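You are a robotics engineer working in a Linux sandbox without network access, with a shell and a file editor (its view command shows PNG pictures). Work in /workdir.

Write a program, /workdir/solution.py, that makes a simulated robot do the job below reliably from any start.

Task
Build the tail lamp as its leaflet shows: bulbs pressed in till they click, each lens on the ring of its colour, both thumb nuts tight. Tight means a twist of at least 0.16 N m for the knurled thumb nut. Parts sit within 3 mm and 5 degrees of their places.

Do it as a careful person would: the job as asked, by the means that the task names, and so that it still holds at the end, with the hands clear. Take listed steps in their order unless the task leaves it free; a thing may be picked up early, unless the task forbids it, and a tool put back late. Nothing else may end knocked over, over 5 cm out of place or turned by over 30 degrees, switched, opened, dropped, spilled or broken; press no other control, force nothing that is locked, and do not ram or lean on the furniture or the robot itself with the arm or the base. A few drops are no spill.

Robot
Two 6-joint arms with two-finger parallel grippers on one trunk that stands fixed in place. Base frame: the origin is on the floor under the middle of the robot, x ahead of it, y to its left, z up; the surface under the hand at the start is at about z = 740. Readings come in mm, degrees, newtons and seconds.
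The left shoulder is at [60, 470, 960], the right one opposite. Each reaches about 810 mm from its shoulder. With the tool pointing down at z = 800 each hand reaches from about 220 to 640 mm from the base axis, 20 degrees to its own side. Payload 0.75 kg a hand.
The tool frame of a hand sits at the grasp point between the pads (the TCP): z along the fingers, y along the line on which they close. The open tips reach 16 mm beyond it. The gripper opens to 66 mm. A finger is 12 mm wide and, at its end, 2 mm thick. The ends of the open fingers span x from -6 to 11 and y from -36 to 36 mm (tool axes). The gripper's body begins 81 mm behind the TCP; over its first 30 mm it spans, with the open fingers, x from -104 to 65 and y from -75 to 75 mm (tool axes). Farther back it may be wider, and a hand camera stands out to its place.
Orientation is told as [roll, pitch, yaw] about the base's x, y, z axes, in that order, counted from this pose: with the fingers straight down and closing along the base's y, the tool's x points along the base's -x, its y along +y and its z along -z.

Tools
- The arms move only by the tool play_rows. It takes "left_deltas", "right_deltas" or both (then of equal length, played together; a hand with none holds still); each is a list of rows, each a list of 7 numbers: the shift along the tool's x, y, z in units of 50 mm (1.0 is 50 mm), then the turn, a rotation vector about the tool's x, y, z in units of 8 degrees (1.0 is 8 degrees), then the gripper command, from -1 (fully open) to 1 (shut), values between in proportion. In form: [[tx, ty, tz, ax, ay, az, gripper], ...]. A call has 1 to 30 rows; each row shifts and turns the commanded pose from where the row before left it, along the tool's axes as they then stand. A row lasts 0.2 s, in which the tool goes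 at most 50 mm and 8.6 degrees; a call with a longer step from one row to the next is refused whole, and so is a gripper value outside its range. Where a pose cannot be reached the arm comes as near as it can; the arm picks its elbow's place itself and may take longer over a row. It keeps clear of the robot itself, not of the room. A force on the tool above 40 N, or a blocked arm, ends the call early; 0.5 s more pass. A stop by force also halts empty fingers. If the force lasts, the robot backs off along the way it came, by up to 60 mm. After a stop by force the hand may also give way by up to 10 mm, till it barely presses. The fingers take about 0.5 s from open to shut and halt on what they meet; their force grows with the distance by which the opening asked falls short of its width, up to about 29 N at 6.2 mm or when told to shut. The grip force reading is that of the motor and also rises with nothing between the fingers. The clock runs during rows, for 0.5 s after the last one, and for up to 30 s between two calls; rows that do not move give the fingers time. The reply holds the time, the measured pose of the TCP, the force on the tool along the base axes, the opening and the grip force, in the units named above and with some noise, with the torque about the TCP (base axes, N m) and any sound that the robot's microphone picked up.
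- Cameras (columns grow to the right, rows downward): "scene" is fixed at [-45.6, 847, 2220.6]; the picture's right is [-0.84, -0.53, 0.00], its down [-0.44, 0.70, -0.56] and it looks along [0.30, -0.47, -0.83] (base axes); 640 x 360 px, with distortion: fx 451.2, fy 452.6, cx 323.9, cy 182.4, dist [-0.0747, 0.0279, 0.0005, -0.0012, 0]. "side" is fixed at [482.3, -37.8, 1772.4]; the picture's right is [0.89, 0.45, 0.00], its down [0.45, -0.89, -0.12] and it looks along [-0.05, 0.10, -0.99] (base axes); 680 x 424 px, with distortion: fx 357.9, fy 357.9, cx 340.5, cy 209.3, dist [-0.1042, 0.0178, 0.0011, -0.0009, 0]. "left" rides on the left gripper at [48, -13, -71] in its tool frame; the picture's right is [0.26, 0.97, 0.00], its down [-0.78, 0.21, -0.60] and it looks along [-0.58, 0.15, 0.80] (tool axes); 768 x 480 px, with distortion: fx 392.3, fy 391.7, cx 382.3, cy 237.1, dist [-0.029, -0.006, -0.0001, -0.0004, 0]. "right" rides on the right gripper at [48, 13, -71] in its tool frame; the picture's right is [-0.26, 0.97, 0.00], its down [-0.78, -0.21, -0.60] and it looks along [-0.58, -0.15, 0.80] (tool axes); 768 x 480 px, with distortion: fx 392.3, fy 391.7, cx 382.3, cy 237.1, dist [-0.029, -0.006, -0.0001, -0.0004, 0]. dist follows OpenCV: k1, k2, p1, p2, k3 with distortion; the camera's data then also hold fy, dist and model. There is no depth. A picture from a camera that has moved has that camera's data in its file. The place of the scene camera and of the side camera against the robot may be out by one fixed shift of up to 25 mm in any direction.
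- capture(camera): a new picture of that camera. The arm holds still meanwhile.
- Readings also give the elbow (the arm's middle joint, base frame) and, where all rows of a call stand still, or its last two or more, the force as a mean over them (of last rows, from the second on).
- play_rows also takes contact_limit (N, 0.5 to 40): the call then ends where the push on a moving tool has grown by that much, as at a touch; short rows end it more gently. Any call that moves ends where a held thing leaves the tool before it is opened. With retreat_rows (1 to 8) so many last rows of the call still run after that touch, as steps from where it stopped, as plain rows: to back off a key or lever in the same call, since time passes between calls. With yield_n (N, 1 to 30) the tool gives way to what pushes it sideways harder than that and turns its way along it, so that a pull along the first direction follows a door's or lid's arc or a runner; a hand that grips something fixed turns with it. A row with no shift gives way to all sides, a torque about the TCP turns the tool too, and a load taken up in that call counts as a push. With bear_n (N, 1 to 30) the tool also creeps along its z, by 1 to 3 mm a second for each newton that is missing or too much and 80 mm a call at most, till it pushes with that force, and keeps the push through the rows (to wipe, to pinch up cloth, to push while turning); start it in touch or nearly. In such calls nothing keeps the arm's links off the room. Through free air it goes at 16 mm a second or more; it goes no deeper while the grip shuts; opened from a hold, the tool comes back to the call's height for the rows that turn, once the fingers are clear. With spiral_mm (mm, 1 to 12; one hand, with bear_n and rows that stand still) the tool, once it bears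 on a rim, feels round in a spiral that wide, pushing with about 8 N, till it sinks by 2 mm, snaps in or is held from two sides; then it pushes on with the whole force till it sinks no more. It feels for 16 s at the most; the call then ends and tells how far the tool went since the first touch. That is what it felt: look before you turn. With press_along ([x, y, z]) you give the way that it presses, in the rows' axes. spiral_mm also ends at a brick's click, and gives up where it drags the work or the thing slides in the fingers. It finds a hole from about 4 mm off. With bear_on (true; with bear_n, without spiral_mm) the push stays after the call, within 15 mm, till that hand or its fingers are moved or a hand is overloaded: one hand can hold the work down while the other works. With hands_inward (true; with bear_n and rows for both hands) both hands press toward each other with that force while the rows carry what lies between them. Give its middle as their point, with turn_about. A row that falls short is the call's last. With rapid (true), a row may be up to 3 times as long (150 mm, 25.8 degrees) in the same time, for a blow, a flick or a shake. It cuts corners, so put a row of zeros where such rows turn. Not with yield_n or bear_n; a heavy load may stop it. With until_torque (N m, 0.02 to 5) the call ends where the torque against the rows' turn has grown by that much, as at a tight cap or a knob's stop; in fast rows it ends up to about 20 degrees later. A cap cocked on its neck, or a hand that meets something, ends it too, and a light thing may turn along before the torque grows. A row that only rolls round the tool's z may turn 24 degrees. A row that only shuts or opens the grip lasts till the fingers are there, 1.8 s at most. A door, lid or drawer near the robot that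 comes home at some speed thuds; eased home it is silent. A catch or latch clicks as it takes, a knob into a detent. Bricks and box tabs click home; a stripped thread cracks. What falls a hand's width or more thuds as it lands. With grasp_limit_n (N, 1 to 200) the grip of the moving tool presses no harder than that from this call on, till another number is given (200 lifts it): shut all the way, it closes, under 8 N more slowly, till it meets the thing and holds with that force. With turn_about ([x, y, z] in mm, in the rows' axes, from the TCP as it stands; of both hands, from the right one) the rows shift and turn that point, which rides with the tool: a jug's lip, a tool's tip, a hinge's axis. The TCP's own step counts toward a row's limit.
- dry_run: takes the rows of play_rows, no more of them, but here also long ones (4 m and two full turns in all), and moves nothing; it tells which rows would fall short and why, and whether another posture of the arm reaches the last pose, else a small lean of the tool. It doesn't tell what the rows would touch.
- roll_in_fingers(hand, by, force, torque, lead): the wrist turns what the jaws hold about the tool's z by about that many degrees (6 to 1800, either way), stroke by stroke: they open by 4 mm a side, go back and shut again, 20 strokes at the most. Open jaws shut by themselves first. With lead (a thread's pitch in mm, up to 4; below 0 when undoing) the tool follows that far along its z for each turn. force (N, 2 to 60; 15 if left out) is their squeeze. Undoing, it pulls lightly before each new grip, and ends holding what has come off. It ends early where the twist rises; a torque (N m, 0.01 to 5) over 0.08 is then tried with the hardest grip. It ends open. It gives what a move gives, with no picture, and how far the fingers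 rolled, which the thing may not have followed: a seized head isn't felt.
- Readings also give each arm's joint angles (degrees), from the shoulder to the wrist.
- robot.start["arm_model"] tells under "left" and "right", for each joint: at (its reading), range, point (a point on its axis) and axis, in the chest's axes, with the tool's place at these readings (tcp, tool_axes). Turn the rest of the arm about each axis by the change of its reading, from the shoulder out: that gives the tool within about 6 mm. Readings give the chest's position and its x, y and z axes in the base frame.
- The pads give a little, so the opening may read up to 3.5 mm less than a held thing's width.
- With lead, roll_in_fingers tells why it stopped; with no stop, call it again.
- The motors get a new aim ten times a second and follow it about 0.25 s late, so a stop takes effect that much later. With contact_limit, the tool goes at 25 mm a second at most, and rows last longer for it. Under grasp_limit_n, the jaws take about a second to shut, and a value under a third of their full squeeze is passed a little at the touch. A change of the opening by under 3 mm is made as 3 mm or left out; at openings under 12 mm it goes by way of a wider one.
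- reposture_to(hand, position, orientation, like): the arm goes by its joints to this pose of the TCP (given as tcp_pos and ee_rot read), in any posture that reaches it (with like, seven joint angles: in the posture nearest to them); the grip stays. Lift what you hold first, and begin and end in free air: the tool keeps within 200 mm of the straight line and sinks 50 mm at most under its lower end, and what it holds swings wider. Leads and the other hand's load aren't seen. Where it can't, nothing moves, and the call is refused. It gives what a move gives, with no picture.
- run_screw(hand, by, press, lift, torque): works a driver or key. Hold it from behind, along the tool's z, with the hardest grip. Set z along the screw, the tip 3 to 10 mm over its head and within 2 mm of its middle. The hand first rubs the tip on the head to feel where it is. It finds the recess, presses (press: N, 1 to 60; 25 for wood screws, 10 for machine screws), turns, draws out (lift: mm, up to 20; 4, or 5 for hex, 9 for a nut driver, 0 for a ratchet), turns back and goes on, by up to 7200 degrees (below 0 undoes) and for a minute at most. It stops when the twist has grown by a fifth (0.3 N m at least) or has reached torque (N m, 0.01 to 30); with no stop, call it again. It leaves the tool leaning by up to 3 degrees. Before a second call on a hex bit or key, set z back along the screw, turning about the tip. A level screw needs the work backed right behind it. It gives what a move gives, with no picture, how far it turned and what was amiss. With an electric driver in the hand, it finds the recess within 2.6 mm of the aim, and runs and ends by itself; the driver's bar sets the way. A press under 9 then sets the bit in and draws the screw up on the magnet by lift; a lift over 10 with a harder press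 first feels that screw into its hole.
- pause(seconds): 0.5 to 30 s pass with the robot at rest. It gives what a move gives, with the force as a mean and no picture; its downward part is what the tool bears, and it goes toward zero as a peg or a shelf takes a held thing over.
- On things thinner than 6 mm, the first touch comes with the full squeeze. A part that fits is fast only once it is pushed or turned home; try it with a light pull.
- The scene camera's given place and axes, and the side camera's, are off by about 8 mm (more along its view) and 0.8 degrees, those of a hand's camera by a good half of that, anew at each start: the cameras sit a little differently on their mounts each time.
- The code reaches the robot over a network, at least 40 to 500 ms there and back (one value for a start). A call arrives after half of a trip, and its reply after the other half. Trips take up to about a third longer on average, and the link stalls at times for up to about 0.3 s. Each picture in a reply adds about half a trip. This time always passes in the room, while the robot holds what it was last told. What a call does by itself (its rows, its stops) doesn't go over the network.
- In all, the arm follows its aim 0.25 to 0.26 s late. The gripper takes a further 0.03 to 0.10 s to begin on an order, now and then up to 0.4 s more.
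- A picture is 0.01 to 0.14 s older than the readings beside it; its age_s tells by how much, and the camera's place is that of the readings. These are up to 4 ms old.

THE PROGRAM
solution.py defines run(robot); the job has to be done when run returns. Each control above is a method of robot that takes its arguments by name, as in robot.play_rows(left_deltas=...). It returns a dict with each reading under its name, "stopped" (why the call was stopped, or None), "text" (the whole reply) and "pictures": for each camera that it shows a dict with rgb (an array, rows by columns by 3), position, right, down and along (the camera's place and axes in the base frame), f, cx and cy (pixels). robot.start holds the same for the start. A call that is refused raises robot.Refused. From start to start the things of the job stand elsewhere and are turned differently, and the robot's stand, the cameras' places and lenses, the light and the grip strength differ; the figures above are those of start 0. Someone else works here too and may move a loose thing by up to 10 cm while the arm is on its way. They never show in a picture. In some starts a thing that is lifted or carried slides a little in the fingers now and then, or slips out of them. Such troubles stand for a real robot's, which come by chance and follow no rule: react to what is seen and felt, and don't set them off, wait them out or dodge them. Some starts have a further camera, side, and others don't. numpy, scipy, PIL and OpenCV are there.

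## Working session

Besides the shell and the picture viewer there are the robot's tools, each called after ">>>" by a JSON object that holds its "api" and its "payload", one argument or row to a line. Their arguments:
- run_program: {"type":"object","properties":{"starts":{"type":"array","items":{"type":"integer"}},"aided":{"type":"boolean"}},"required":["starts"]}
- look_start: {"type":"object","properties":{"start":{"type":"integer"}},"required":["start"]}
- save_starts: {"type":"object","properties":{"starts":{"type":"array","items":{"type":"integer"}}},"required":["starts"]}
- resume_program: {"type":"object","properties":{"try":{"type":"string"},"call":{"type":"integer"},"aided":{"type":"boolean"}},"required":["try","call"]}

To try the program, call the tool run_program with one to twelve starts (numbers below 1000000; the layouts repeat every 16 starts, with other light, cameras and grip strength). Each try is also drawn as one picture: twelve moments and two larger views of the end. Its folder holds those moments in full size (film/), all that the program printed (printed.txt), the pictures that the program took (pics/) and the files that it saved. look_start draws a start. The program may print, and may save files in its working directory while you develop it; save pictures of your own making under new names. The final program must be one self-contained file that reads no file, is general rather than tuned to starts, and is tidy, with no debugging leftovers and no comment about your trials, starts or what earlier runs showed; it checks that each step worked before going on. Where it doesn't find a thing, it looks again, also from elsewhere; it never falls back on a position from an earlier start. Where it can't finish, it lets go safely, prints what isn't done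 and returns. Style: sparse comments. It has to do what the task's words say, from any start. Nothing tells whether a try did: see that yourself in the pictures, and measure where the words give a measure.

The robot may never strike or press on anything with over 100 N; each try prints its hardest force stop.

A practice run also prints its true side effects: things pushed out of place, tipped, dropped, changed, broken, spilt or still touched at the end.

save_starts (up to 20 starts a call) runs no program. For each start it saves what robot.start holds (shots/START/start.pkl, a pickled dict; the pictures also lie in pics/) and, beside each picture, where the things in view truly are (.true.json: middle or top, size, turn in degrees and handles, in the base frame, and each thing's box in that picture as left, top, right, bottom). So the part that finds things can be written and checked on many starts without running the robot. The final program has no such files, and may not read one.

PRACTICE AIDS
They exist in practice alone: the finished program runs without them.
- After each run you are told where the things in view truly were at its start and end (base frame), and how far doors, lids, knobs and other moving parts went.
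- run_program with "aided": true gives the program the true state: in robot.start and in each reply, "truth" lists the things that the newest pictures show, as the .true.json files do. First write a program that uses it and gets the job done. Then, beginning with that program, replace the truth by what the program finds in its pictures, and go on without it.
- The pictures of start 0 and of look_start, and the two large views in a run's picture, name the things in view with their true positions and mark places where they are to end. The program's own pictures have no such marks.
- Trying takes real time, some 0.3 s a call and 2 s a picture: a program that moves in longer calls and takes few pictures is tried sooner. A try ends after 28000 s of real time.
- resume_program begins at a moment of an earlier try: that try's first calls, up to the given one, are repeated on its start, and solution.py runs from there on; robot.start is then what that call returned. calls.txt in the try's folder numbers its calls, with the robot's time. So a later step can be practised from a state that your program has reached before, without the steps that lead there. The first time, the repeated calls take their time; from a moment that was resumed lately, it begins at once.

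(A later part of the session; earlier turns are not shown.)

```bash
cd /workdir && ls dev dev/src runs && wc -l dev/src/*.py && cat dev/src/10_geometry.py dev/src/20_arm.py
```

```text
dev:
base0.py
build.py
cal1.py
cal2.py
cal3.py
cal4.py
cal5.py
cal6.py
cal7.py
cal8.py
cal9.py
d1.py
d2.py
d3.py
d4.py
d5.py
d6.py
g1.py
g2.py
g3.py
g4.py
g5.py
g6.py
g7.py
g8.py
geo0.py
lib.py
lm.py
log.py
plot.py
src
t1.py
t1o.py
v.py

dev/src:
10_geometry.py
20_arm.py
30_view.py
40_housing.py
50_parts.py
60_bench.py

runs:
002_start0
003_start13
004_start13
004_start9
005_start4
005_start9
006_start1
006_start12
006_start4
006_start6
007_start10
007_start16
007_start18
007_start19
007_start21
007_start23
007_start24
007_start25
007_start27
007_start29
007_start30
007_start31
  108 dev/src/10_geometry.py
  194 dev/src/20_arm.py
   98 dev/src/30_view.py
   59 dev/src/40_housing.py
  205 dev/src/50_parts.py
  149 dev/src/60_bench.py
  813 total
"""Builds the tail lamp: reflectors, bulbs, lenses, bezel, thumb nuts. Units are mm, degrees and newtons."""
import itertools

import cv2
import numpy as np

X, Y, Z = np.eye(3)
DOWN = np.diag([-1.0, 1.0, -1.0])


class Trouble(Exception):
    """A step did not work."""


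def unit(v):
    v = np.asarray(v, float)
    return v / (np.linalg.norm(v, axis=-1, keepdims=True) + 1e-12)


def length(v):
    return np.linalg.norm(v, axis=-1)


def wrap(a, period=360.0):
    return (a + period / 2) % period - period / 2


def heading(v):
    return np.degrees(np.arctan2(v[1], v[0]))


def angle(u, v):
    return np.degrees(np.arccos(np.clip(unit(u) @ unit(v), -1, 1)))


def rot(v):
    return cv2.Rodrigues(np.radians(np.asarray(v, float)))[0]


def rotvec(R):
    s = np.array([R[2, 1] - R[1, 2], R[0, 2] - R[2, 0], R[1, 0] - R[0, 1]]) / 2
    c = (np.trace(R) - 1) / 2
    if c < -0.9:
        return np.degrees(cv2.Rodrigues(R)[0].ravel())
    return np.degrees(unit(s) * np.arctan2(length(s), c))


def pose(p=(0, 0, 0), R=np.eye(3)):
    T = np.eye(4)
    T[:3, :3], T[:3, 3] = R, p
    return T


def flat_pose(p, yaw=0.0):
    return pose(p, rot(Z * yaw))


def inverse(T):
    return pose(-T[:3, :3].T @ T[:3, 3], T[:3, :3].T)


def apply(T, P):
    return np.asarray(P, float) @ T[:3, :3].T + T[:3, 3]


def twist(x):
    return pose(x[:3], rot(x[3:6]))


def untwist(T):
    return np.r_[T[:3, 3], rotvec(T[:3, :3])]


def shifted(T, d):
    return pose(T[:3, 3] + d, T[:3, :3])


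def turned(T, v, about):
    R = rot(v)
    return pose(about + R @ (T[:3, 3] - about), R @ T[:3, :3])


def between(A, B, s):
    w = rotvec(A[:3, :3].T @ B[:3, :3])
    return pose(A[:3, 3] + s * (B[:3, 3] - A[:3, 3]), A[:3, :3] @ rot(w * s))


def hand_axes(yaw, lean=0.0):
    """Fingers down and closing across the heading yaw; a positive lean lowers the camera's side."""
    return rot(Z * yaw) @ rot(-Y * lean) @ DOWN


def jacobian(f, x, r):
    return np.stack([(f(x + 0.01 * e) - r) / 0.01 for e in np.eye(len(x))], 1)


def solve(f, x, spread, soft=None, rounds=3):
    """Gauss-Newton with a prior of that spread around zero; returns the solution and its information."""
    x, stiffness = np.array(x, float), 1 / np.square(spread)
    for _ in range(rounds):
        r = f(x)
        J = jacobian(f, x, r)
        w = np.ones(len(r)) if soft is None else 1 / (1 + (r / soft) ** 2)
        H = J.T @ (J * w[:, None]) + np.diag(stiffness)
        x -= np.linalg.solve(H, J.T @ (w * r) + stiffness * x)
    return x, H


UPPER_ARM, FOREARM, HAND, KINK = 305.9, 300.0, 199.75, 11.25
FULL_OPENING = 66.0


class Arm:
    """One arm. Poses are true ones: the readings, corrected by the calibration in bias."""

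    def __init__(self, robot, side):
        self.robot, self.side = robot, side
        self.mirror = -1 if side == "left" else 1
        start = robot.start
        self.shoulder = np.add(start["arm_model"][side]["point"][1], np.round(start["chest position"]))
        self.bias = np.zeros(18)
        self.opening = FULL_OPENING
        self.heard = ""
        self.read(start)
        self.mount = inverse(self.reading) @ camera_pose(start["pictures"][side])
        self.resync()

    def links(self, q):
        m = self.mirror
        R = rot(Z * m * q[0])
        elbow = self.shoulder + UPPER_ARM * (R @ rot(Y * (q[1] + KINK)))[:, 2]
        R = R @ rot(Y * (q[1] + q[2]))
        wrist = elbow + FOREARM * R[:, 2]
        R = R @ rot(Z * m * q[3]) @ rot(Y * q[4]) @ rot(Z * m * q[5])
        return elbow, wrist, pose(wrist + HAND * R[:, 2], R)

    def forward(self, q):
        return self.links(q)[2]

    def joints(self, T):
        """Joint angles for a pose, elbow up; a pose out of reach gives the stretched arm."""
        m = self.mirror
        w = T[:3, 3] - HAND * T[:3, 2] - self.shoulder
        d = np.clip(length(w), 50, UPPER_ARM + FOREARM - 0.01)
        lift = np.degrees(np.arccos((UPPER_ARM ** 2 + d * d - FOREARM ** 2) / (2 * UPPER_ARM * d)))
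        bend = np.degrees(np.arccos((d * d - UPPER_ARM ** 2 - FOREARM ** 2) / (2 * UPPER_ARM * FOREARM)))
        slope = angle(w, Z) - lift
        E = (rot(Z * heading(w)) @ rot(Y * (slope + bend))).T @ T[:3, :3]
        return np.array([m * heading(w), slope - KINK, bend + KINK, m * heading(E[:, 2]), angle(E[:, 2], Z),
                         m * heading([-E[2, 0], E[2, 1]])])

    def stand(self, bias):
        return pose(self.shoulder) @ twist(bias[12:]) @ pose(-self.shoulder)

    def corrected(self, reading, bias=None):
        bias = self.bias if bias is None else bias
        q = self.joints(reading)
        return self.stand(bias) @ self.forward(q + bias[:6]) @ inverse(self.forward(q)) @ reading

    def motors(self, T):
        return self.joints(inverse(self.stand(self.bias)) @ T) - self.bias[:6]

    def camera(self, bias=None):
        return self.mount @ twist((self.bias if bias is None else bias)[6:12])

    @property
    def tool(self):
        return self.corrected(self.reading)

    def ease(self, T):
        """Degrees by which a pose stays inside the well-behaved range of the joints."""
        q = self.motors(T)
        return min(100 - abs(q[0]), 67 - q[1], q[2] - 27, 160 - q[2], 110 - abs(q[3]), q[4] - 16, 120 - q[4],
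                   168 - abs(q[5]))

    def read(self, reply):
        roll, pitch, yaw = reply[self.side + "_ee_rot"]
        self.reading = pose(reply[self.side + "_tcp_pos"], rot(Z * yaw) @ rot(Y * pitch) @ rot(X * roll) @ DOWN)
        self.force = np.array(reply.get(self.side + "_mean force", reply[self.side + "_force"]))
        self.torque = np.array(reply[self.side + "_ft_torque"])
        self.width = reply[self.side + "_width"]
        self.stopped = reply.get("stopped")
        self.heard += reply.get("text", "")

    def dead_band(self):
        """How far each joint's aim has to run ahead before it moves down or up."""
        load = length((self.reading[:3, 3] - HAND * self.reading[:3, 2] - self.shoulder)[:2]) / 550
        return (np.array([-0.1, -1.4 * load ** 1.5, -0.1, -0.15, -0.2, -0.15]),
                np.array([0.1, 0.2, 0.35, 0.15, 0.15, 0.15]))

    def resync(self):
        self.aim = self.reading.copy()
        self.low, self.high = self.dead_band()

    def rows(self, aims):
        rows = []
        for goal in aims:
            step = untwist(inverse(self.aim) @ goal)
            n = int(max(length(step[:3]) / 48, length(step[3:]) / 8.3)) + 1
            for aim in [between(self.aim, goal, (i + 1) / n) for i in range(n)]:
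                step = untwist(inverse(self.aim) @ aim)
                rows.append([*(step[:3] / 50).tolist(), *(step[3:] / 8).tolist(), self.grip])
                self.aim = aim
        return rows

    @property
    def grip(self):
        return float(np.clip(1 - 2 * self.opening / FULL_OPENING, -1, 1))

    def still(self, n=1):
        return [[0.0] * 6 + [self.grip]] * n

    def play(self, rows, **options):
        for i in range(0, len(rows), 30):
            self.read(self.robot.play_rows(**{self.side + "_deltas": rows[i:i + 30]}, **options))
            if self.stopped:
                self.resync()
                return False
        return True

    def set_opening(self, opening, **options):
        self.opening = opening
        self.play(self.still(3), **options)

    def way(self, start, goal, speed, by_joints=False):
        """Joint angles row by row, along a straight line or straight in the joints."""
        step = untwist(inverse(start) @ goal)
        first, last = self.motors(start), self.motors(goal)
        n = int(max(length(step[:3]), 4.5 * length(step[3:]), 3.5 * np.abs(last - first).max()) / speed) + 1
        shares = np.arange(1, n + 1) / n
        if n > 3:
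            shares = 0.6 * shares + 0.4 * shares ** 2 * (3 - 2 * shares)
        return [first + s * (last - first) if by_joints else self.motors(between(start, goal, s)) for s in shares]

    def path(self, goals, speed, by_joints=False):
        """Aims that lead through the goals, each ahead of its joints by their dead band."""
        aims, q = [], self.joints(self.reading)
        lead = self.joints(self.aim) - q
        for start, goal in zip([self.tool, *goals], goals):
            for motors in self.way(start, goal, speed, by_joints):
                lead = np.where(motors - q > 0.08, self.high, np.where(motors - q < -0.08, self.low, lead))
                q = motors
                aims.append(self.forward(q + lead))
        return aims

    def learn_band(self, before):
        q = self.joints(self.reading)
        slack, moved = self.joints(self.aim) - q, q - before
        low, high = self.dead_band()
        up, down = (moved > 0.15) | (slack > self.high), (moved < -0.15) | (slack < self.low)
        up, down = up & ~(slack < self.low), down & ~(slack > self.high)
        self.high = np.where(up, slack, np.where(down, slack + high - low, self.high))
        self.low = self.high - (high - low)

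    def move(self, *goals, speed=30.0, by_joints=False, **options):
        """Goes through free air; raises Trouble if something stops the arm."""
        q = self.joints(self.reading)
        low, high = self.dead_band()
        self.aim = self.forward(q + np.clip(self.joints(self.aim) - q, low - 0.3, high + 0.3))
        self.low, self.high = low, high
        if not self.play(self.rows(self.path(goals, speed, by_joints)) + self.still(), **options):
            raise Trouble(f"the {self.side} arm was stopped: {self.stopped}")
        self.learn_band(q)

    def error(self, goal, point):
        tool = self.tool
        return np.r_[apply(goal, point) - apply(tool, point), rotvec(goal[:3, :3] @ tool[:3, :3].T)]

    def settle(self, goal, point=(0, 0, 0), side=0.5, up=1.5, turn=1.0, tries=10):
        """Brings a point that rides with the tool to its place, leaving small errors to the lightest joints."""
        scale = np.array([side, side, up, turn, turn, turn])
        for _ in range(tries):
            e = self.error(goal, point)
            if max(length(e[:2]) / side, abs(e[2]) / up, length(e[3:]) / turn / 1.5) < 1:
                return True
            q = self.joints(self.reading)
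            here = self.forward(q + self.bias[:6])

            def left_over(dq):
                T = self.forward(q + self.bias[:6] + dq)
                return (np.r_[apply(T, point) - apply(here, point), rotvec(T[:3, :3] @ here[:3, :3].T)] - e) / scale
            spread = np.array([0.3, 0.3, 0.6, 1.5, 1.5, 1.5]) * max(1.0, length(e[:3]) / 2)
            dq = solve(left_over, np.zeros(6), spread, rounds=1)[0]
            idle = np.abs(dq) < [0.08, 0.1 if dq[1] > 0 else 0.25, 0.12, 0, 0, 0]
            dq = solve(left_over, np.zeros(6), np.where(idle, 1e-3, spread), rounds=1)[0]
            aim = np.where(np.abs(dq) < 0.04, self.joints(self.aim), q + 0.85 * dq + np.where(dq > 0, self.high, self.low))
            if not self.play(self.rows([self.forward(aim)]) + self.still()):
                raise Trouble(f"the {self.side} arm was stopped: {self.stopped}")
            self.learn_band(q)
        return False

    def look(self):
        picture = self.robot.capture(camera=self.side)["pictures"][self.side]
        self.reading = camera_pose(picture) @ inverse(self.mount)
        return View(picture, self)

    def viewpoint(self, target, distance, axes, pixel=(382, 110)):
        """The tool pose that shows the target at about that pixel."""
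        ray = unit([(pixel[0] - 382) / 392, (pixel[1] - 237) / 392, 1])
        return pose(target - axes @ apply(self.camera(), ray * distance), axes)
```

```bash
cd /workdir && cat dev/src/30_view.py dev/src/40_housing.py
```

```text
def camera_pose(picture):
    u, _, vt = np.linalg.svd(np.stack([picture["right"], picture["down"], picture["along"]], 1))
    return pose(picture["position"], u @ vt)


def sample(image, uv):
    uv = np.asarray(uv, np.float32)
    return cv2.remap(image, uv[..., 0], uv[..., 1], cv2.INTER_LINEAR, borderMode=cv2.BORDER_REPLICATE)


def finger_points(opening, sections):
    """Corners of both fingers' cross-sections in the tool frame."""
    return np.array([[[x, side * (opening / 2 + y), z] for z, xs, ys in sections for x in xs for y in ys]
                     for side in (-1, 1)])


FINGER = [(16, (-2.5, 9.5), (0, 2)), (3, (-5, 12), (0, 7)), (-12, (-8.5, 15.5), (0.5, 13)),
          (-37, (-14, 21), (2.5, 24)), (-42, (-18, 28), (3, 31)), (-62, (-20, 34), (4, 33))]


class View:
    """A hand camera's picture with its true pose."""

    def __init__(self, picture, arm):
        self.rgb = cv2.GaussianBlur(np.asarray(picture["rgb"], np.float32), (0, 0), 0.7)
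        self.tones = 16 * np.sqrt(self.rgb) @ np.float32([[0.3, 1, 0.5], [0.3, 0, -1], [0.3, -1, 0.5]])
        self.focal = np.array([picture["f"], picture.get("fy", picture["f"])])
        self.middle = np.array([picture["cx"], picture["cy"]])
        self.dist = np.array(picture.get("dist", np.zeros(5)), float)
        self.size = np.array(self.rgb.shape[1::-1])
        self.arm, self.reading, self.width = arm, arm.reading, arm.width
        self.update()

    def update(self):
        self.tool = self.arm.corrected(self.reading)
        self.pose = self.tool @ self.arm.camera()
        self.clear = np.ones(self.rgb.shape[:2], np.uint8)
        for sections in zip(FINGER, FINGER[1:]):
            for corners in finger_points(self.width, sections):
                uv = np.clip(self.project(apply(self.tool, corners)), -4000, 4000).astype(np.int32)
                cv2.fillConvexPoly(self.clear, cv2.convexHull(uv), 0)
        self.clear = cv2.erode(self.clear, np.ones((13, 13), np.uint8), borderValue=0)

    @property
    def eye(self):
        return self.pose[:3, 3]

    def project(self, P):
        c = (np.asarray(P, float) - self.eye) @ self.pose[:3, :3]
        x, y = c[..., 0] / np.maximum(c[..., 2], 1), c[..., 1] / np.maximum(c[..., 2], 1)
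        k1, k2, p1, p2, k3 = self.dist
        r = np.minimum(x * x + y * y, 2.0)
        g = 1 + r * (k1 + r * (k2 + r * k3))
        bent = [x * g + 2 * p1 * x * y + p2 * (r + 2 * x * x), y * g + p1 * (r + 2 * y * y) + 2 * p2 * x * y]
        return np.stack(bent, -1) * self.focal + self.middle

    def rays(self, uv):
        K = np.array([[self.focal[0], 0, self.middle[0]], [0, self.focal[1], self.middle[1]], [0, 0, 1]])
        flat = cv2.undistortPoints(np.array(uv, float).reshape(-1, 1, 2), K, self.dist).reshape(-1, 2)
        return unit(np.c_[flat, np.ones(len(flat))]) @ self.pose[:3, :3].T

    def sees(self, uv):
        uv = np.clip(uv, 0, self.size - 1).astype(int)
        return self.clear[uv[..., 1], uv[..., 0]] > 0

    def outline(self, points, along, out):
        """Pixels of edge points and their outward normals in the picture."""
        uv = self.project(points)
        t = self.project(points + 0.1 * along) - uv
        n = unit(np.c_[t[:, 1], -t[:, 0]])
        return uv, n * np.sign(np.sum(n * (self.project(points + 0.1 * out) - uv), 1))[:, None]


def find_edges(image, uv, normals, reach, contrast):
    """Along each normal, the nearby place where the image falls most steeply."""
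    t = np.arange(-reach - 1.5, reach + 1.6, 0.5)
    profile = sample(image, uv[:, None] + normals[:, None] * t[None, :, None])
    fall, t = profile[:, :-2] - profile[:, 2:], t[1:-1]
    if fall.ndim == 3:
        fall = length(fall)
    peaks = (fall[:, 1:-1] >= fall[:, :-2]) & (fall[:, 1:-1] >= fall[:, 2:])
    k = 1 + np.argmax(peaks * (fall * np.exp(-0.5 * (t / reach) ** 2))[:, 1:-1], 1)
    a, b, c = (fall[np.arange(len(k)), k + i] for i in (-1, 0, 1))
    offset = t[k] + 0.25 * np.clip((a - c) / np.minimum(a - 2 * b + c, -1e-6), -2, 2)
    return uv + normals * offset[:, None], (b > contrast) & (b >= a) & (b >= c)


def circle(centre, radius, n=48, inward=False):
    """Points, tangents and outward directions of a level circle."""
    a = np.arange(n) * 2 * np.pi / n
    out = np.c_[np.cos(a), np.sin(a), 0 * a]
    return np.stack([centre + radius * out, np.cross(Z, out), -out if inward else out], 1)


def moved_edges(T, edges):
    return apply(T, edges[:, 0]), edges[:, 1] @ T[:3, :3].T, edges[:, 2] @ T[:3, :3].T


TABLE, PLATE, PITCH, RING = 740.0, 16.2, 72.0, (26.4, 33.0)
RINGS = np.vstack([circle([0, k * PITCH, PLATE], r, 64, r == RING[0]) for k in (-1, 0, 1) for r in RING])


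def fit_rings(view, housing, spread, reaches=(8, 5, 3, 2, 2)):
    """Fits the housing's pose to its painted rings; returns the pose, its information and the edge count."""
    red, x = np.ascontiguousarray(view.rgb[..., 0]), np.zeros(6)
    for reach in reaches:
        uv, normals = view.outline(*moved_edges(housing @ twist(x), RINGS))
        found, ok = find_edges(red, uv, normals, reach, 14)
        ok &= view.sees(uv)

        def misfit(x):
            return np.sum((view.project(apply(housing @ twist(x), RINGS[ok, 0])) - found[ok]) * normals[ok], 1)
        x, information = solve(misfit, x, spread, max(reach / 4, 0.4))
    return housing @ twist(x), information, int(np.sum(np.abs(misfit(x)) < 0.7))


def search_rings(view, housing, span, yaws):
    """Coarse search for the row of rings around an expected pose."""
    step = 2.0
    gx, gy = np.meshgrid(np.arange(-span[0] - 50, span[0] + 50, step), np.arange(-span[1] - 130, span[1] + 130, step))
    uv = view.project(apply(housing, np.stack([gx, gy, 0 * gx + PLATE], -1)))
    red = np.log(sample(np.ascontiguousarray(view.rgb[..., 0]), uv) + 10)
    ridges = np.clip(cv2.GaussianBlur(red, (0, 0), 1.0) - cv2.GaussianBlur(red, (0, 0), 3.0), -0.3, 0.4)
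    ridges = (ridges * view.sees(uv)).astype(np.float32)
    tx, ty = np.meshgrid(np.arange(-70, 71, step), np.arange(-134, 135, step))
    best = (-np.inf,)
    for scale, yaw in itertools.product((0.86, 0.93, 1.0, 1.08, 1.16), yaws):
        centres = [scale * k * PITCH * rot(Z * yaw)[:2, 1] for k in (-1, 0, 1)]
        bands = sum(np.exp(-0.5 * ((np.hypot(tx - cx, ty - cy) - scale * np.mean(RING)) / 3) ** 2) for cx, cy in centres)
        bands -= cv2.GaussianBlur(bands, (0, 0), 3.0)
        match = cv2.filter2D(ridges, -1, (bands / np.linalg.norm(bands)).astype(np.float32), borderType=cv2.BORDER_CONSTANT)
        match *= (np.abs(gx) < span[0]) & (np.abs(gy) < span[1])
        k = np.unravel_index(match.argmax(), match.shape)
        best = max(best, (match[k], gx[k], gy[k], yaw, scale))
    _, x, y, yaw, scale = best
    found = housing @ flat_pose([x, y, 0], yaw)
    return shifted(found, (apply(found, Z * PLATE) - view.eye) * (1 / scale - 1))


BIAS_SPREAD = np.array([1.0, 1.0, 1.0, 1.5, 4.0, 4.0, 4.0, 4.0, 4.0, 0.4, 0.4, 0.4, 40.0, 40.0, 8.0, 0.4, 0.4, 5.0])


def calibrate(arm, housing, sightings):
    """Joint offsets, camera mount and stand that explain how the housing looked from each pose."""
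    def misfit(bias):
        camera = arm.camera(bias)
        return np.concatenate([whiten @ untwist(inverse(arm.corrected(reading, bias) @ camera @ seen) @ housing)
                               for reading, seen, whiten in sightings])
    arm.bias = solve(misfit, arm.bias, BIAS_SPREAD, soft=None if len(sightings) < 5 else 3.0)[0]
    return np.sqrt(np.mean(misfit(arm.bias).reshape(-1, 6) ** 2, 1))


def sighting(view, found, information):
    noise = 0.25 * np.linalg.inv(information) + np.diag([0.2, 0.2, 0.2, 0.04, 0.04, 0.04]) ** 2
    return view.reading, inverse(view.pose) @ found, np.linalg.cholesky(np.linalg.inv(noise)).T
```

```bash
cd /workdir && cat dev/src/50_parts.py dev/src/60_bench.py
```

```text
def lathe(*profile):
    """Corners of a solid of revolution about z, from (radius, height) pairs."""
    return np.vstack([circle([0, 0, h], r, 40)[:, 0] for r, h in profile])


class Shape:
    """A part as convex pieces, and circles (radius, height) that show on its upper side."""

    def __init__(self, radius, height, pieces, circles=()):
        self.radius, self.height, self.pieces, self.circles = radius, height, pieces, circles

    def hulls(self, view, T):
        for piece in self.pieces:
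            uv = view.project(apply(T, piece)).astype(np.float32)
            order = cv2.convexHull(uv, returnPoints=False).ravel()
            yield piece[order], uv[order]

    def edges(self, view, T):
        """Points of the part that show as edges, and their outward normals in the picture."""
        hulls = list(self.hulls(view, T))
        points, normals = [], []
        for corners, uv in hulls:
            steps = np.roll(uv, -1, 0) - uv
            ends = np.cumsum(length(steps))
            stations = np.arange(0.5, ends[-1], max(2.5, ends[-1] / 120))
            k = np.searchsorted(ends, stations)
            back = ((ends[k] - stations) / length(steps[k]))[:, None]
            at = uv[k] + (1 - back) * steps[k]
            shown = np.ones(len(k), bool)
            for _, other in hulls:
                if other is not uv:
                    shown &= [cv2.pointPolygonTest(other, (float(u), float(v)), False) <= 0 for u, v in at]
            points.append((back * corners[k] + (1 - back) * np.roll(corners, -1, 0)[k])[shown])
            normals.append(unit(steps[k, ::-1] * [1, -1])[shown])
        for r, h in self.circles:
            ring = circle([0, 0, h], r, int(np.clip(3 * r, 24, 60)))
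            uv, n = view.outline(*moved_edges(T, ring))
            inner = [cv2.pointPolygonTest(hulls[0][1], (float(u), float(v)), True) > 1.5 for u, v in uv]
            points.append(ring[inner, 0])
            normals.append(n[inner])
        return np.vstack(points), np.vstack(normals)

    def mask(self, view, T):
        mask = np.zeros(view.clear.shape, np.uint8)
        for _, uv in self.hulls(view, T):
            cv2.fillConvexPoly(mask, np.clip(uv, -4000, 4000).round().astype(np.int32), 1)
        return mask


def fit_shape(views, shape, T, frame, spread, reaches):
    """Fits a part's pose to its edges, with that spread of errors in the frame; also returns the share of edges met."""
    x, within = np.zeros(6), inverse(frame) @ T

    def misfit(x):
        return np.concatenate([np.sum((view.project(apply(frame @ twist(x) @ within, P)) - found) * normals, 1)
                               for view, P, found, normals in edges])
    for reach in reaches:
        T, edges, expected = frame @ twist(x) @ within, [], 0
        for view in views:
            P, normals = shape.edges(view, T)
            uv = view.project(apply(T, P))
            found, ok = find_edges(view.tones, uv, normals, reach, 3.0)
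            ok &= view.sees(uv)
            edges.append((view, P[ok], found[ok], normals[ok]))
            expected += view.sees(uv).sum()
        x = solve(lambda x: misfit(x) / 2, x, np.array(spread, float), max(reach / 8, 0.3), 2)[0]
    return frame @ twist(x) @ within, np.sum(np.abs(misfit(x)) < 1.6) / max(expected, 40)


WEDGE = np.array([[i * x, j * y, z] for i in (-1, 1) for j in (-1, 1)
                  for x, y, z in ((1.8, 7, 0), (2.8, 7, 1), (1.8, 8, 1), (2.8, 7, 10), (1.8, 8, 10))])
SHAPES = {
    "reflector": Shape(25, 20, [lathe((25, 0), (25, 19.2), (24.5, 19.7))], [(24.7, 19.6), (12, 4)]),
    "bulb": Shape(21, 20, [lathe((7.8, 10), (10, 13.8), (10, 33), (8.2, 38), (4.3, 41), (1, 41.8)), WEDGE]),
    "lens": Shape(31, 50, [lathe((27.7, 2), (27.7, 32), (26.2, 39), (22, 44.7), (15.5, 48.4), (8, 49.7)),
                           lathe((30.6, 0), (30.6, 2))]),
    "nut": Shape(11, 15, [lathe((11, 0), (11, 14.5))], [(11, 14.5), (3.2, 14.5)]),
}
LYING = pose([-21, 0, 10], np.stack([Y, Z, X], 1))


class Part:
    """A loose part; its place is the pose of the middle of its footprint."""

    def __init__(self, kind, place, score=1.0, colour=None):
        self.kind, self.place, self.score, self.colour = kind, place, score, colour
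        self.shape = SHAPES[kind]

    @property
    def pose(self):
        return self.place @ LYING if self.kind == "bulb" else self.place

    @property
    def spot(self):
        return self.place[:3, 3]

    def __str__(self):
        return f"{self.colour} {self.kind}" if self.colour else self.kind


def table_grid(housing, step=2.0):
    """The part of the bench top on which loose things can lie."""
    gx, gy = np.meshgrid(np.arange(-250, 180, step), np.arange(-420, 440, step), indexing="ij")
    return apply(housing, np.stack([gx, gy, 0 * gx], -1))


def hues(view, housing):
    """Per pixel: how much redder and greener than the bench's wood it is, and how much brighter."""
    logs = np.log(view.rgb + 8) @ np.float32([[1, -0.5, 0], [0, 1, 1], [-1, -0.5, 0]])
    grid = table_grid(housing, 8)
    x, y, _ = apply(inverse(housing), grid).reshape(-1, 3).T
    uv = view.project(grid.reshape(-1, 3))
    wood = view.sees(uv) & (x > -205) & (x < 135) & (np.abs(y) < 335) & ((np.abs(y) > 165) | (x < -55))
    values = sample(logs, uv[wood][None])[0] if wood.sum() > 30 else logs[view.clear > 0]
    values = values[(values[:, 0] > 0.2) & (values[:, 0] < 1.3)]
    return logs - np.median(values, 0).astype(np.float32) if len(values) else logs


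def foreign(hue):
    """0 for wood, in light or shade, and 1 for anything else."""
    warm, green = hue[..., 0], hue[..., 1]
    return np.clip(np.maximum.reduce([-warm / 0.2 - 0.35, warm / 0.4 - 0.6, np.abs(green) / 0.06 - 0.7]), 0, 1)


def judge(view, hue, kind, place, reaches):
    """Fits a part of that kind near a place on the table, and scores it by its edges and its colour."""
    part = Part(kind, place, 0.0)
    spread = [8, 8, 0.01, 0.01, 0.01, 15 if kind == "bulb" else 0.01]
    found, edges = fit_shape([view], part.shape, part.pose, pose(part.spot), spread, reaches)
    part.place = found @ inverse(part.pose) @ place
    shown = view.sees(view.project(apply(found, np.vstack(part.shape.pieces)))).mean()
    mask = part.shape.mask(view, found)
    near, far = (cv2.dilate(mask, np.ones((n, n), np.uint8)) for n in (5, 5 + int(3000 / length(view.eye - part.spot))))
    inner = hue[cv2.erode(mask, np.ones((3, 3), np.uint8)) & view.clear > 0]
    around = hue[(far > near) & (view.clear > 0)]
    if min(len(inner), len(around)) < 30 or shown < 0.7:
        return part
    warm, green, light = np.median(inner, 0)
    shade = np.percentile(inner[:, 2], 20)
    if kind == "reflector":
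        likely = warm < 0.05 and shade < -0.2
    elif kind == "bulb":
        likely = warm < -0.12 and light > -0.08
    elif kind == "lens":
        likely = warm > 0.7 or (warm < -0.12 and shade > -0.5)
        part.colour = "white" if warm < 0 else "red" if green < -0.3 else "orange"
    else:
        hole, face = (np.median(sample(hue, view.project(apply(found, lathe((r, 14.5))))[None])[0], 0) for r in (1.3, 7))
        likely = hole[2] < face[2] - 0.3 and (face[1] > 0.04 or face[2] > 0.15)
    filled = min(foreign(inner).mean() / (0.35 if kind in ("reflector", "nut") else 0.8), 1)
    part.score = likely * edges * filled * (1 - 0.7 * foreign(around).mean()) * min(1, shown + 0.1)
    part.evidence = np.array([edges, filled, foreign(around).mean(), shown, warm, green, light, likely])
    return part


DEBUG = False
def find_parts(view, housing, near=None):
    """The loose parts that a view shows on the table, or those within 45 mm of a point."""
    hue, grid = hues(view, housing), table_grid(housing)
    uv = view.project(grid + 10 * Z)
    seen = view.sees(uv).astype(np.float32)
    detail = cv2.morphologyEx(hue[..., 2], cv2.MORPH_GRADIENT, np.ones((3, 3), np.uint8))
    marks = sample(foreign(hue), uv) * seen
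    busy = np.maximum(marks, sample(np.clip(detail / 0.12 - 0.7, 0, 1), uv) * seen)
    x, y, _ = np.moveaxis(apply(inverse(housing), grid), -1, 0)
    allowed = (np.hypot(x, np.maximum(np.abs(y) - 113, 0)) > 50) & (np.hypot(x + 45, np.abs(y) - 72) > 20)
    allowed &= length(grid - view.eye) < 1.75 * (view.eye[2] - TABLE)
    if near is not None:
        allowed &= length(grid - near) < 45
    radii = 2 * np.hypot(*np.mgrid[-25:26, -25:26])

    def share(r0, r1):
        band = ((radii >= r0) & (radii <= r1)).astype(np.float32)
        return cv2.filter2D(busy, -1, band) / np.maximum(cv2.filter2D(seen, -1, band), 0.6 * band.sum())
    parts = []
    for kinds, blob in ((("nut", "bulb"), share(0, 11) - share(22, 28)), (("reflector", "lens"), share(12, 26) - share(38, 46))):
        peaks = (blob == cv2.dilate(blob, np.ones((15, 15), np.uint8))) & (blob > 0.3) & allowed
        for i, j in np.argwhere(peaks):
            close = length(grid - grid[i, j]) < 26
            offsets, weights = (grid - grid[i, j])[close, :2], (marks + 0.3 * busy)[close] ** 2 + 1e-4
            yaw = heading(np.linalg.eigh(np.cov(offsets.T, aweights=weights))[1][:, 1])
            reaches = np.maximum(np.array([6, 4, 2.5, 1.2, 0.8]) * 392 / length(grid[i, j] - view.eye), 2)
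            tries = []
            for kind in kinds:
                middle = grid[i, j] + 10 * Z
                middle += (view.eye - middle) * (0.48 * SHAPES[kind].height - 10) / (view.eye - middle)[2]
                if kind == "bulb":
                    middle[:2] += np.average(offsets, 0, weights)
                for turn in ((yaw, yaw + 180) if kind == "bulb" else (0,)):
                    place = flat_pose([*middle[:2], TABLE], turn) @ pose([-2 * (kind == "bulb"), 0, 0])
                    tries.append(judge(view, hue, kind, place, reaches))
            if DEBUG: print(grid[i,j],[(t.kind,t.spot[:2],round(t.score,2),getattr(t,'evidence',None)) for t in tries])
            parts.append(max(tries, key=lambda part: part.score))
    return distinct([part for part in parts if part.score > 0.3])


def distinct(parts):
    """Of parts that would overlap, the best."""
    kept = []
    for part in sorted(parts, key=lambda part: -part.score):
        if all(length(part.spot - other.spot) > 0.7 * (part.shape.radius + other.shape.radius) for other in kept):
            kept.append(part)
    return kept


BODY = np.array([[x, y, z, r] for x, y, z, r in
                 [(0, -62, -96, 18), (0, -30, -96, 20), (0, 0, -96, 22), (0, 30, -96, 20), (0, 62, -96, 18),
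                  (48, 0, -88, 28), (-45, 0, -100, 22), (-88, -22, -97, 18), (-88, 22, -97, 18),
                  (0, 0, -140, 42), (0, 0, -200, 45)]], float)


def hand_spheres(arm, tool, opening):
    """Spheres (x, y, z, radius) that cover the fingers, the hand and the forearm."""
    fingers = finger_points(opening, FINGER).reshape(-1, 3)
    elbow, wrist, _ = arm.links(arm.joints(tool))
    forearm = [[*(wrist + s * (elbow - wrist)), 42] for s in (0.25, 0.5, 0.75, 1)]
    return np.vstack([np.c_[apply(tool, fingers), np.zeros(len(fingers))],
                      np.c_[apply(tool, BODY[:, :3]), BODY[:, 3]], forearm])


def outside(sideways, above):
    """Distance from an upright prism, given the distances from its side and from its top."""
    return np.where((sideways > 0) & (above > 0), np.hypot(sideways, above), np.maximum(sideways, above))


class Bench:
    """What is known of the bench, and safe ways over it."""

    def __init__(self, robot):
        self.robot = robot
        self.left, self.right = self.arms = Arm(robot, "left"), Arm(robot, "right")
        self.housing = flat_pose([450, 0, TABLE])
        self.parts = []

    def other(self, arm):
        return self.right if arm is self.left else self.left

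    def air(self, arm, tool, floor=TABLE + 70):
        """Room between the hand and everything on the bench, the leaflets behind it and the other arm."""
        spheres = hand_spheres(arm, tool, arm.opening)
        P, r = spheres[:, :3], spheres[:, 3]
        x, _, z = apply(inverse(self.housing), P).T
        leaflets = outside(150 + 0.15 * z - x, z - 270)
        other = self.other(arm)
        others = hand_spheres(other, other.tool, other.opening)
        apart = (length(P[:, None] - others[:, :3]) - others[:, 3]).min(1)
        return np.min(np.minimum.reduce([P[:, 2] - floor, leaflets, apart]) - r)

    def travel(self, arm, goal):
        """Moves between two poses above the parts, by a detour if the direct way lacks room."""
        start = arm.tool
        wanted = min(self.air(arm, start) - 3, self.air(arm, goal) - 3, 25)
        back = unit(arm.shoulder - (start[:3, 3] + goal[:3, 3]) / 2) * [1, 1, 0]
        middle = arm.corrected(arm.forward((arm.motors(start) + arm.motors(goal)) / 2))
        routes = [[goal]] + [[shifted(middle, up * Z + near * back), goal]
                             for up, near in ((30, 30), (60, 70), (110, 120))] + [[self.rest(arm), goal]]

        def room(route):
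            return min(self.air(arm, arm.corrected(arm.forward(q))) for a, b in zip([start, *route], route)
                       for q in arm.way(a, b, 40, by_joints=True))
        route = next((r for r in routes if room(r) >= wanted), None) or max(routes, key=room)
        arm.move(*route, speed=40, by_joints=True)

    def rest(self, arm):
        return pose([290, -390 * arm.mirror, TABLE + 270], hand_axes(20 * arm.mirror))

    def park(self, arm):
        if length(arm.tool[:3, 3] - self.rest(arm)[:3, 3]) > 30:
            self.travel(arm, self.rest(arm))

    def facing(self, arm, point):
        return heading(point - arm.shoulder)

    def ring_views(self, arm):
        """Poses from which the arm's camera sees most of the rings."""
        target = apply(self.housing, Z * PLATE)
        view = arm.look()
        for yaw, lean, roll, distance, row in itertools.product((-50, -20, 10, 40, 70), (-12, 10, 30), (-22, 0, 22),
                                                                (210, 310), (80, 210)):
            axes = hand_axes(self.facing(arm, target) - yaw * arm.mirror, lean) @ rot(X * roll)
            tool = arm.viewpoint(target, distance, axes, (382, row))
            if arm.ease(tool) > 11 and self.air(arm, tool) > 35:
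                rings = apply(view.tool @ inverse(tool) @ self.housing, RINGS[:, 0])
                if view.sees(view.project(rings)).mean() > 0.65:
                    yield tool

    def telling_views(self, arm, count):
        """The ring views that together tell most about the arm's errors, in a short tour."""
        def information(tool):
            reading = arm.forward(arm.motors(tool))

            def seen(bias):
                return untwist(inverse(self.housing) @ tool @ arm.camera()
                               @ inverse(arm.corrected(reading, bias) @ arm.camera(bias)) @ self.housing)
            J = jacobian(seen, arm.bias, seen(arm.bias)) / np.array([0.3, 0.3, 0.4, 0.1, 0.3, 0.1])[:, None]
            return J.T @ J
        options = [(tool, information(tool)) for tool in self.ring_views(arm)]
        known, chosen = np.diag(1 / BIAS_SPREAD ** 2), []
        while options and len(chosen) < count:
            tool, gain = options.pop(int(np.argmax([np.linalg.slogdet(known + gain)[1] for _, gain in options])))
            known = known + gain
            chosen.append(tool)
        q = arm.joints(arm.reading)
        while chosen:
            tool = chosen.pop(int(np.argmin([length(arm.motors(t) - q) for t in chosen])))
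            q = arm.motors(tool)
            yield tool

    def find_housing(self, arm, known):
        """Looks from one place after another until the rings show; returns the view and the fit."""
        for dx, dy, yaw in ((0, 0, 25), (-50, 0, 0), (0, 110, 25), (0, -110, 25), (70, 0, 40), (-90, 0, 50), (0, 0, -15)):
            target = apply(self.housing, [dx, dy, PLATE])
            options = [arm.viewpoint(target, 370, hand_axes(yaw * arm.mirror, lean), (382, 100)) for lean in range(0, 50, 5)]
            tool = next((t for t in options if arm.ease(t) > 10 and self.air(arm, t) > 35), None)
            if tool is None:
                continue
            self.travel(arm, tool)
            view = arm.look()
            guess = search_rings(view, self.housing, (70, 70) if known else (140, 220), range(-24, 25, 3))
            found, information, count = fit_rings(view, guess, [30, 30, 30, 8, 8, 8])
            if count > 210 and angle(found[:3, 2], Z) < 12:
                return view, found, information
        raise Trouble("the housing was not found")

    def calibrate(self, arm, known):
        """Learns the arm's reading errors from views of the housing; the first arm also fixes the housing's place."""
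        view, found, information = self.find_housing(arm, known)
        if not known:
            level = turned(found, -rotvec(found[:3, :3]) * [1, 1, 0], view.tool[:3, 3] - HAND * view.tool[:3, 2])
            self.housing = flat_pose([*level[:2, 3], TABLE], heading(level[:3, 0]))
        sightings = [sighting(view, found, information)]
        calibrate(arm, self.housing, sightings)
        for tool in self.telling_views(arm, 12):
            self.travel(arm, tool)
            view = arm.look()
            guess = search_rings(view, self.housing, (30, 30), (-4, 0, 4)) if len(sightings) < 5 else self.housing
            found, information, count = fit_rings(view, guess, [20, 20, 20, 6, 6, 6])
            if count > 190:
                sightings.append(sighting(view, found, information))
                misfit = calibrate(arm, self.housing, sightings)
        if len(sightings) < 7 or np.median(misfit) > 3:
            raise Trouble(f"the {arm.side} arm could not be calibrated")

    def survey_views(self, arm, shift=0):
        for x, y in ((-170, 90), (-170, 290), (-50, 290), (70, 290), (60, 100)):
            target = apply(self.housing, [x + shift, -arm.mirror * (y + shift), 0])
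            options = [arm.viewpoint(target, 300, hand_axes(yaw * arm.mirror, lean), (382, 100))
                       for lean in range(-15, 45, 5) for yaw in (15, 40)]
            tool = next((t for t in options if arm.ease(t) > 8 and self.air(arm, t) > 25), None)
            if tool is not None:
                self.travel(arm, tool)
                yield arm.look()
```

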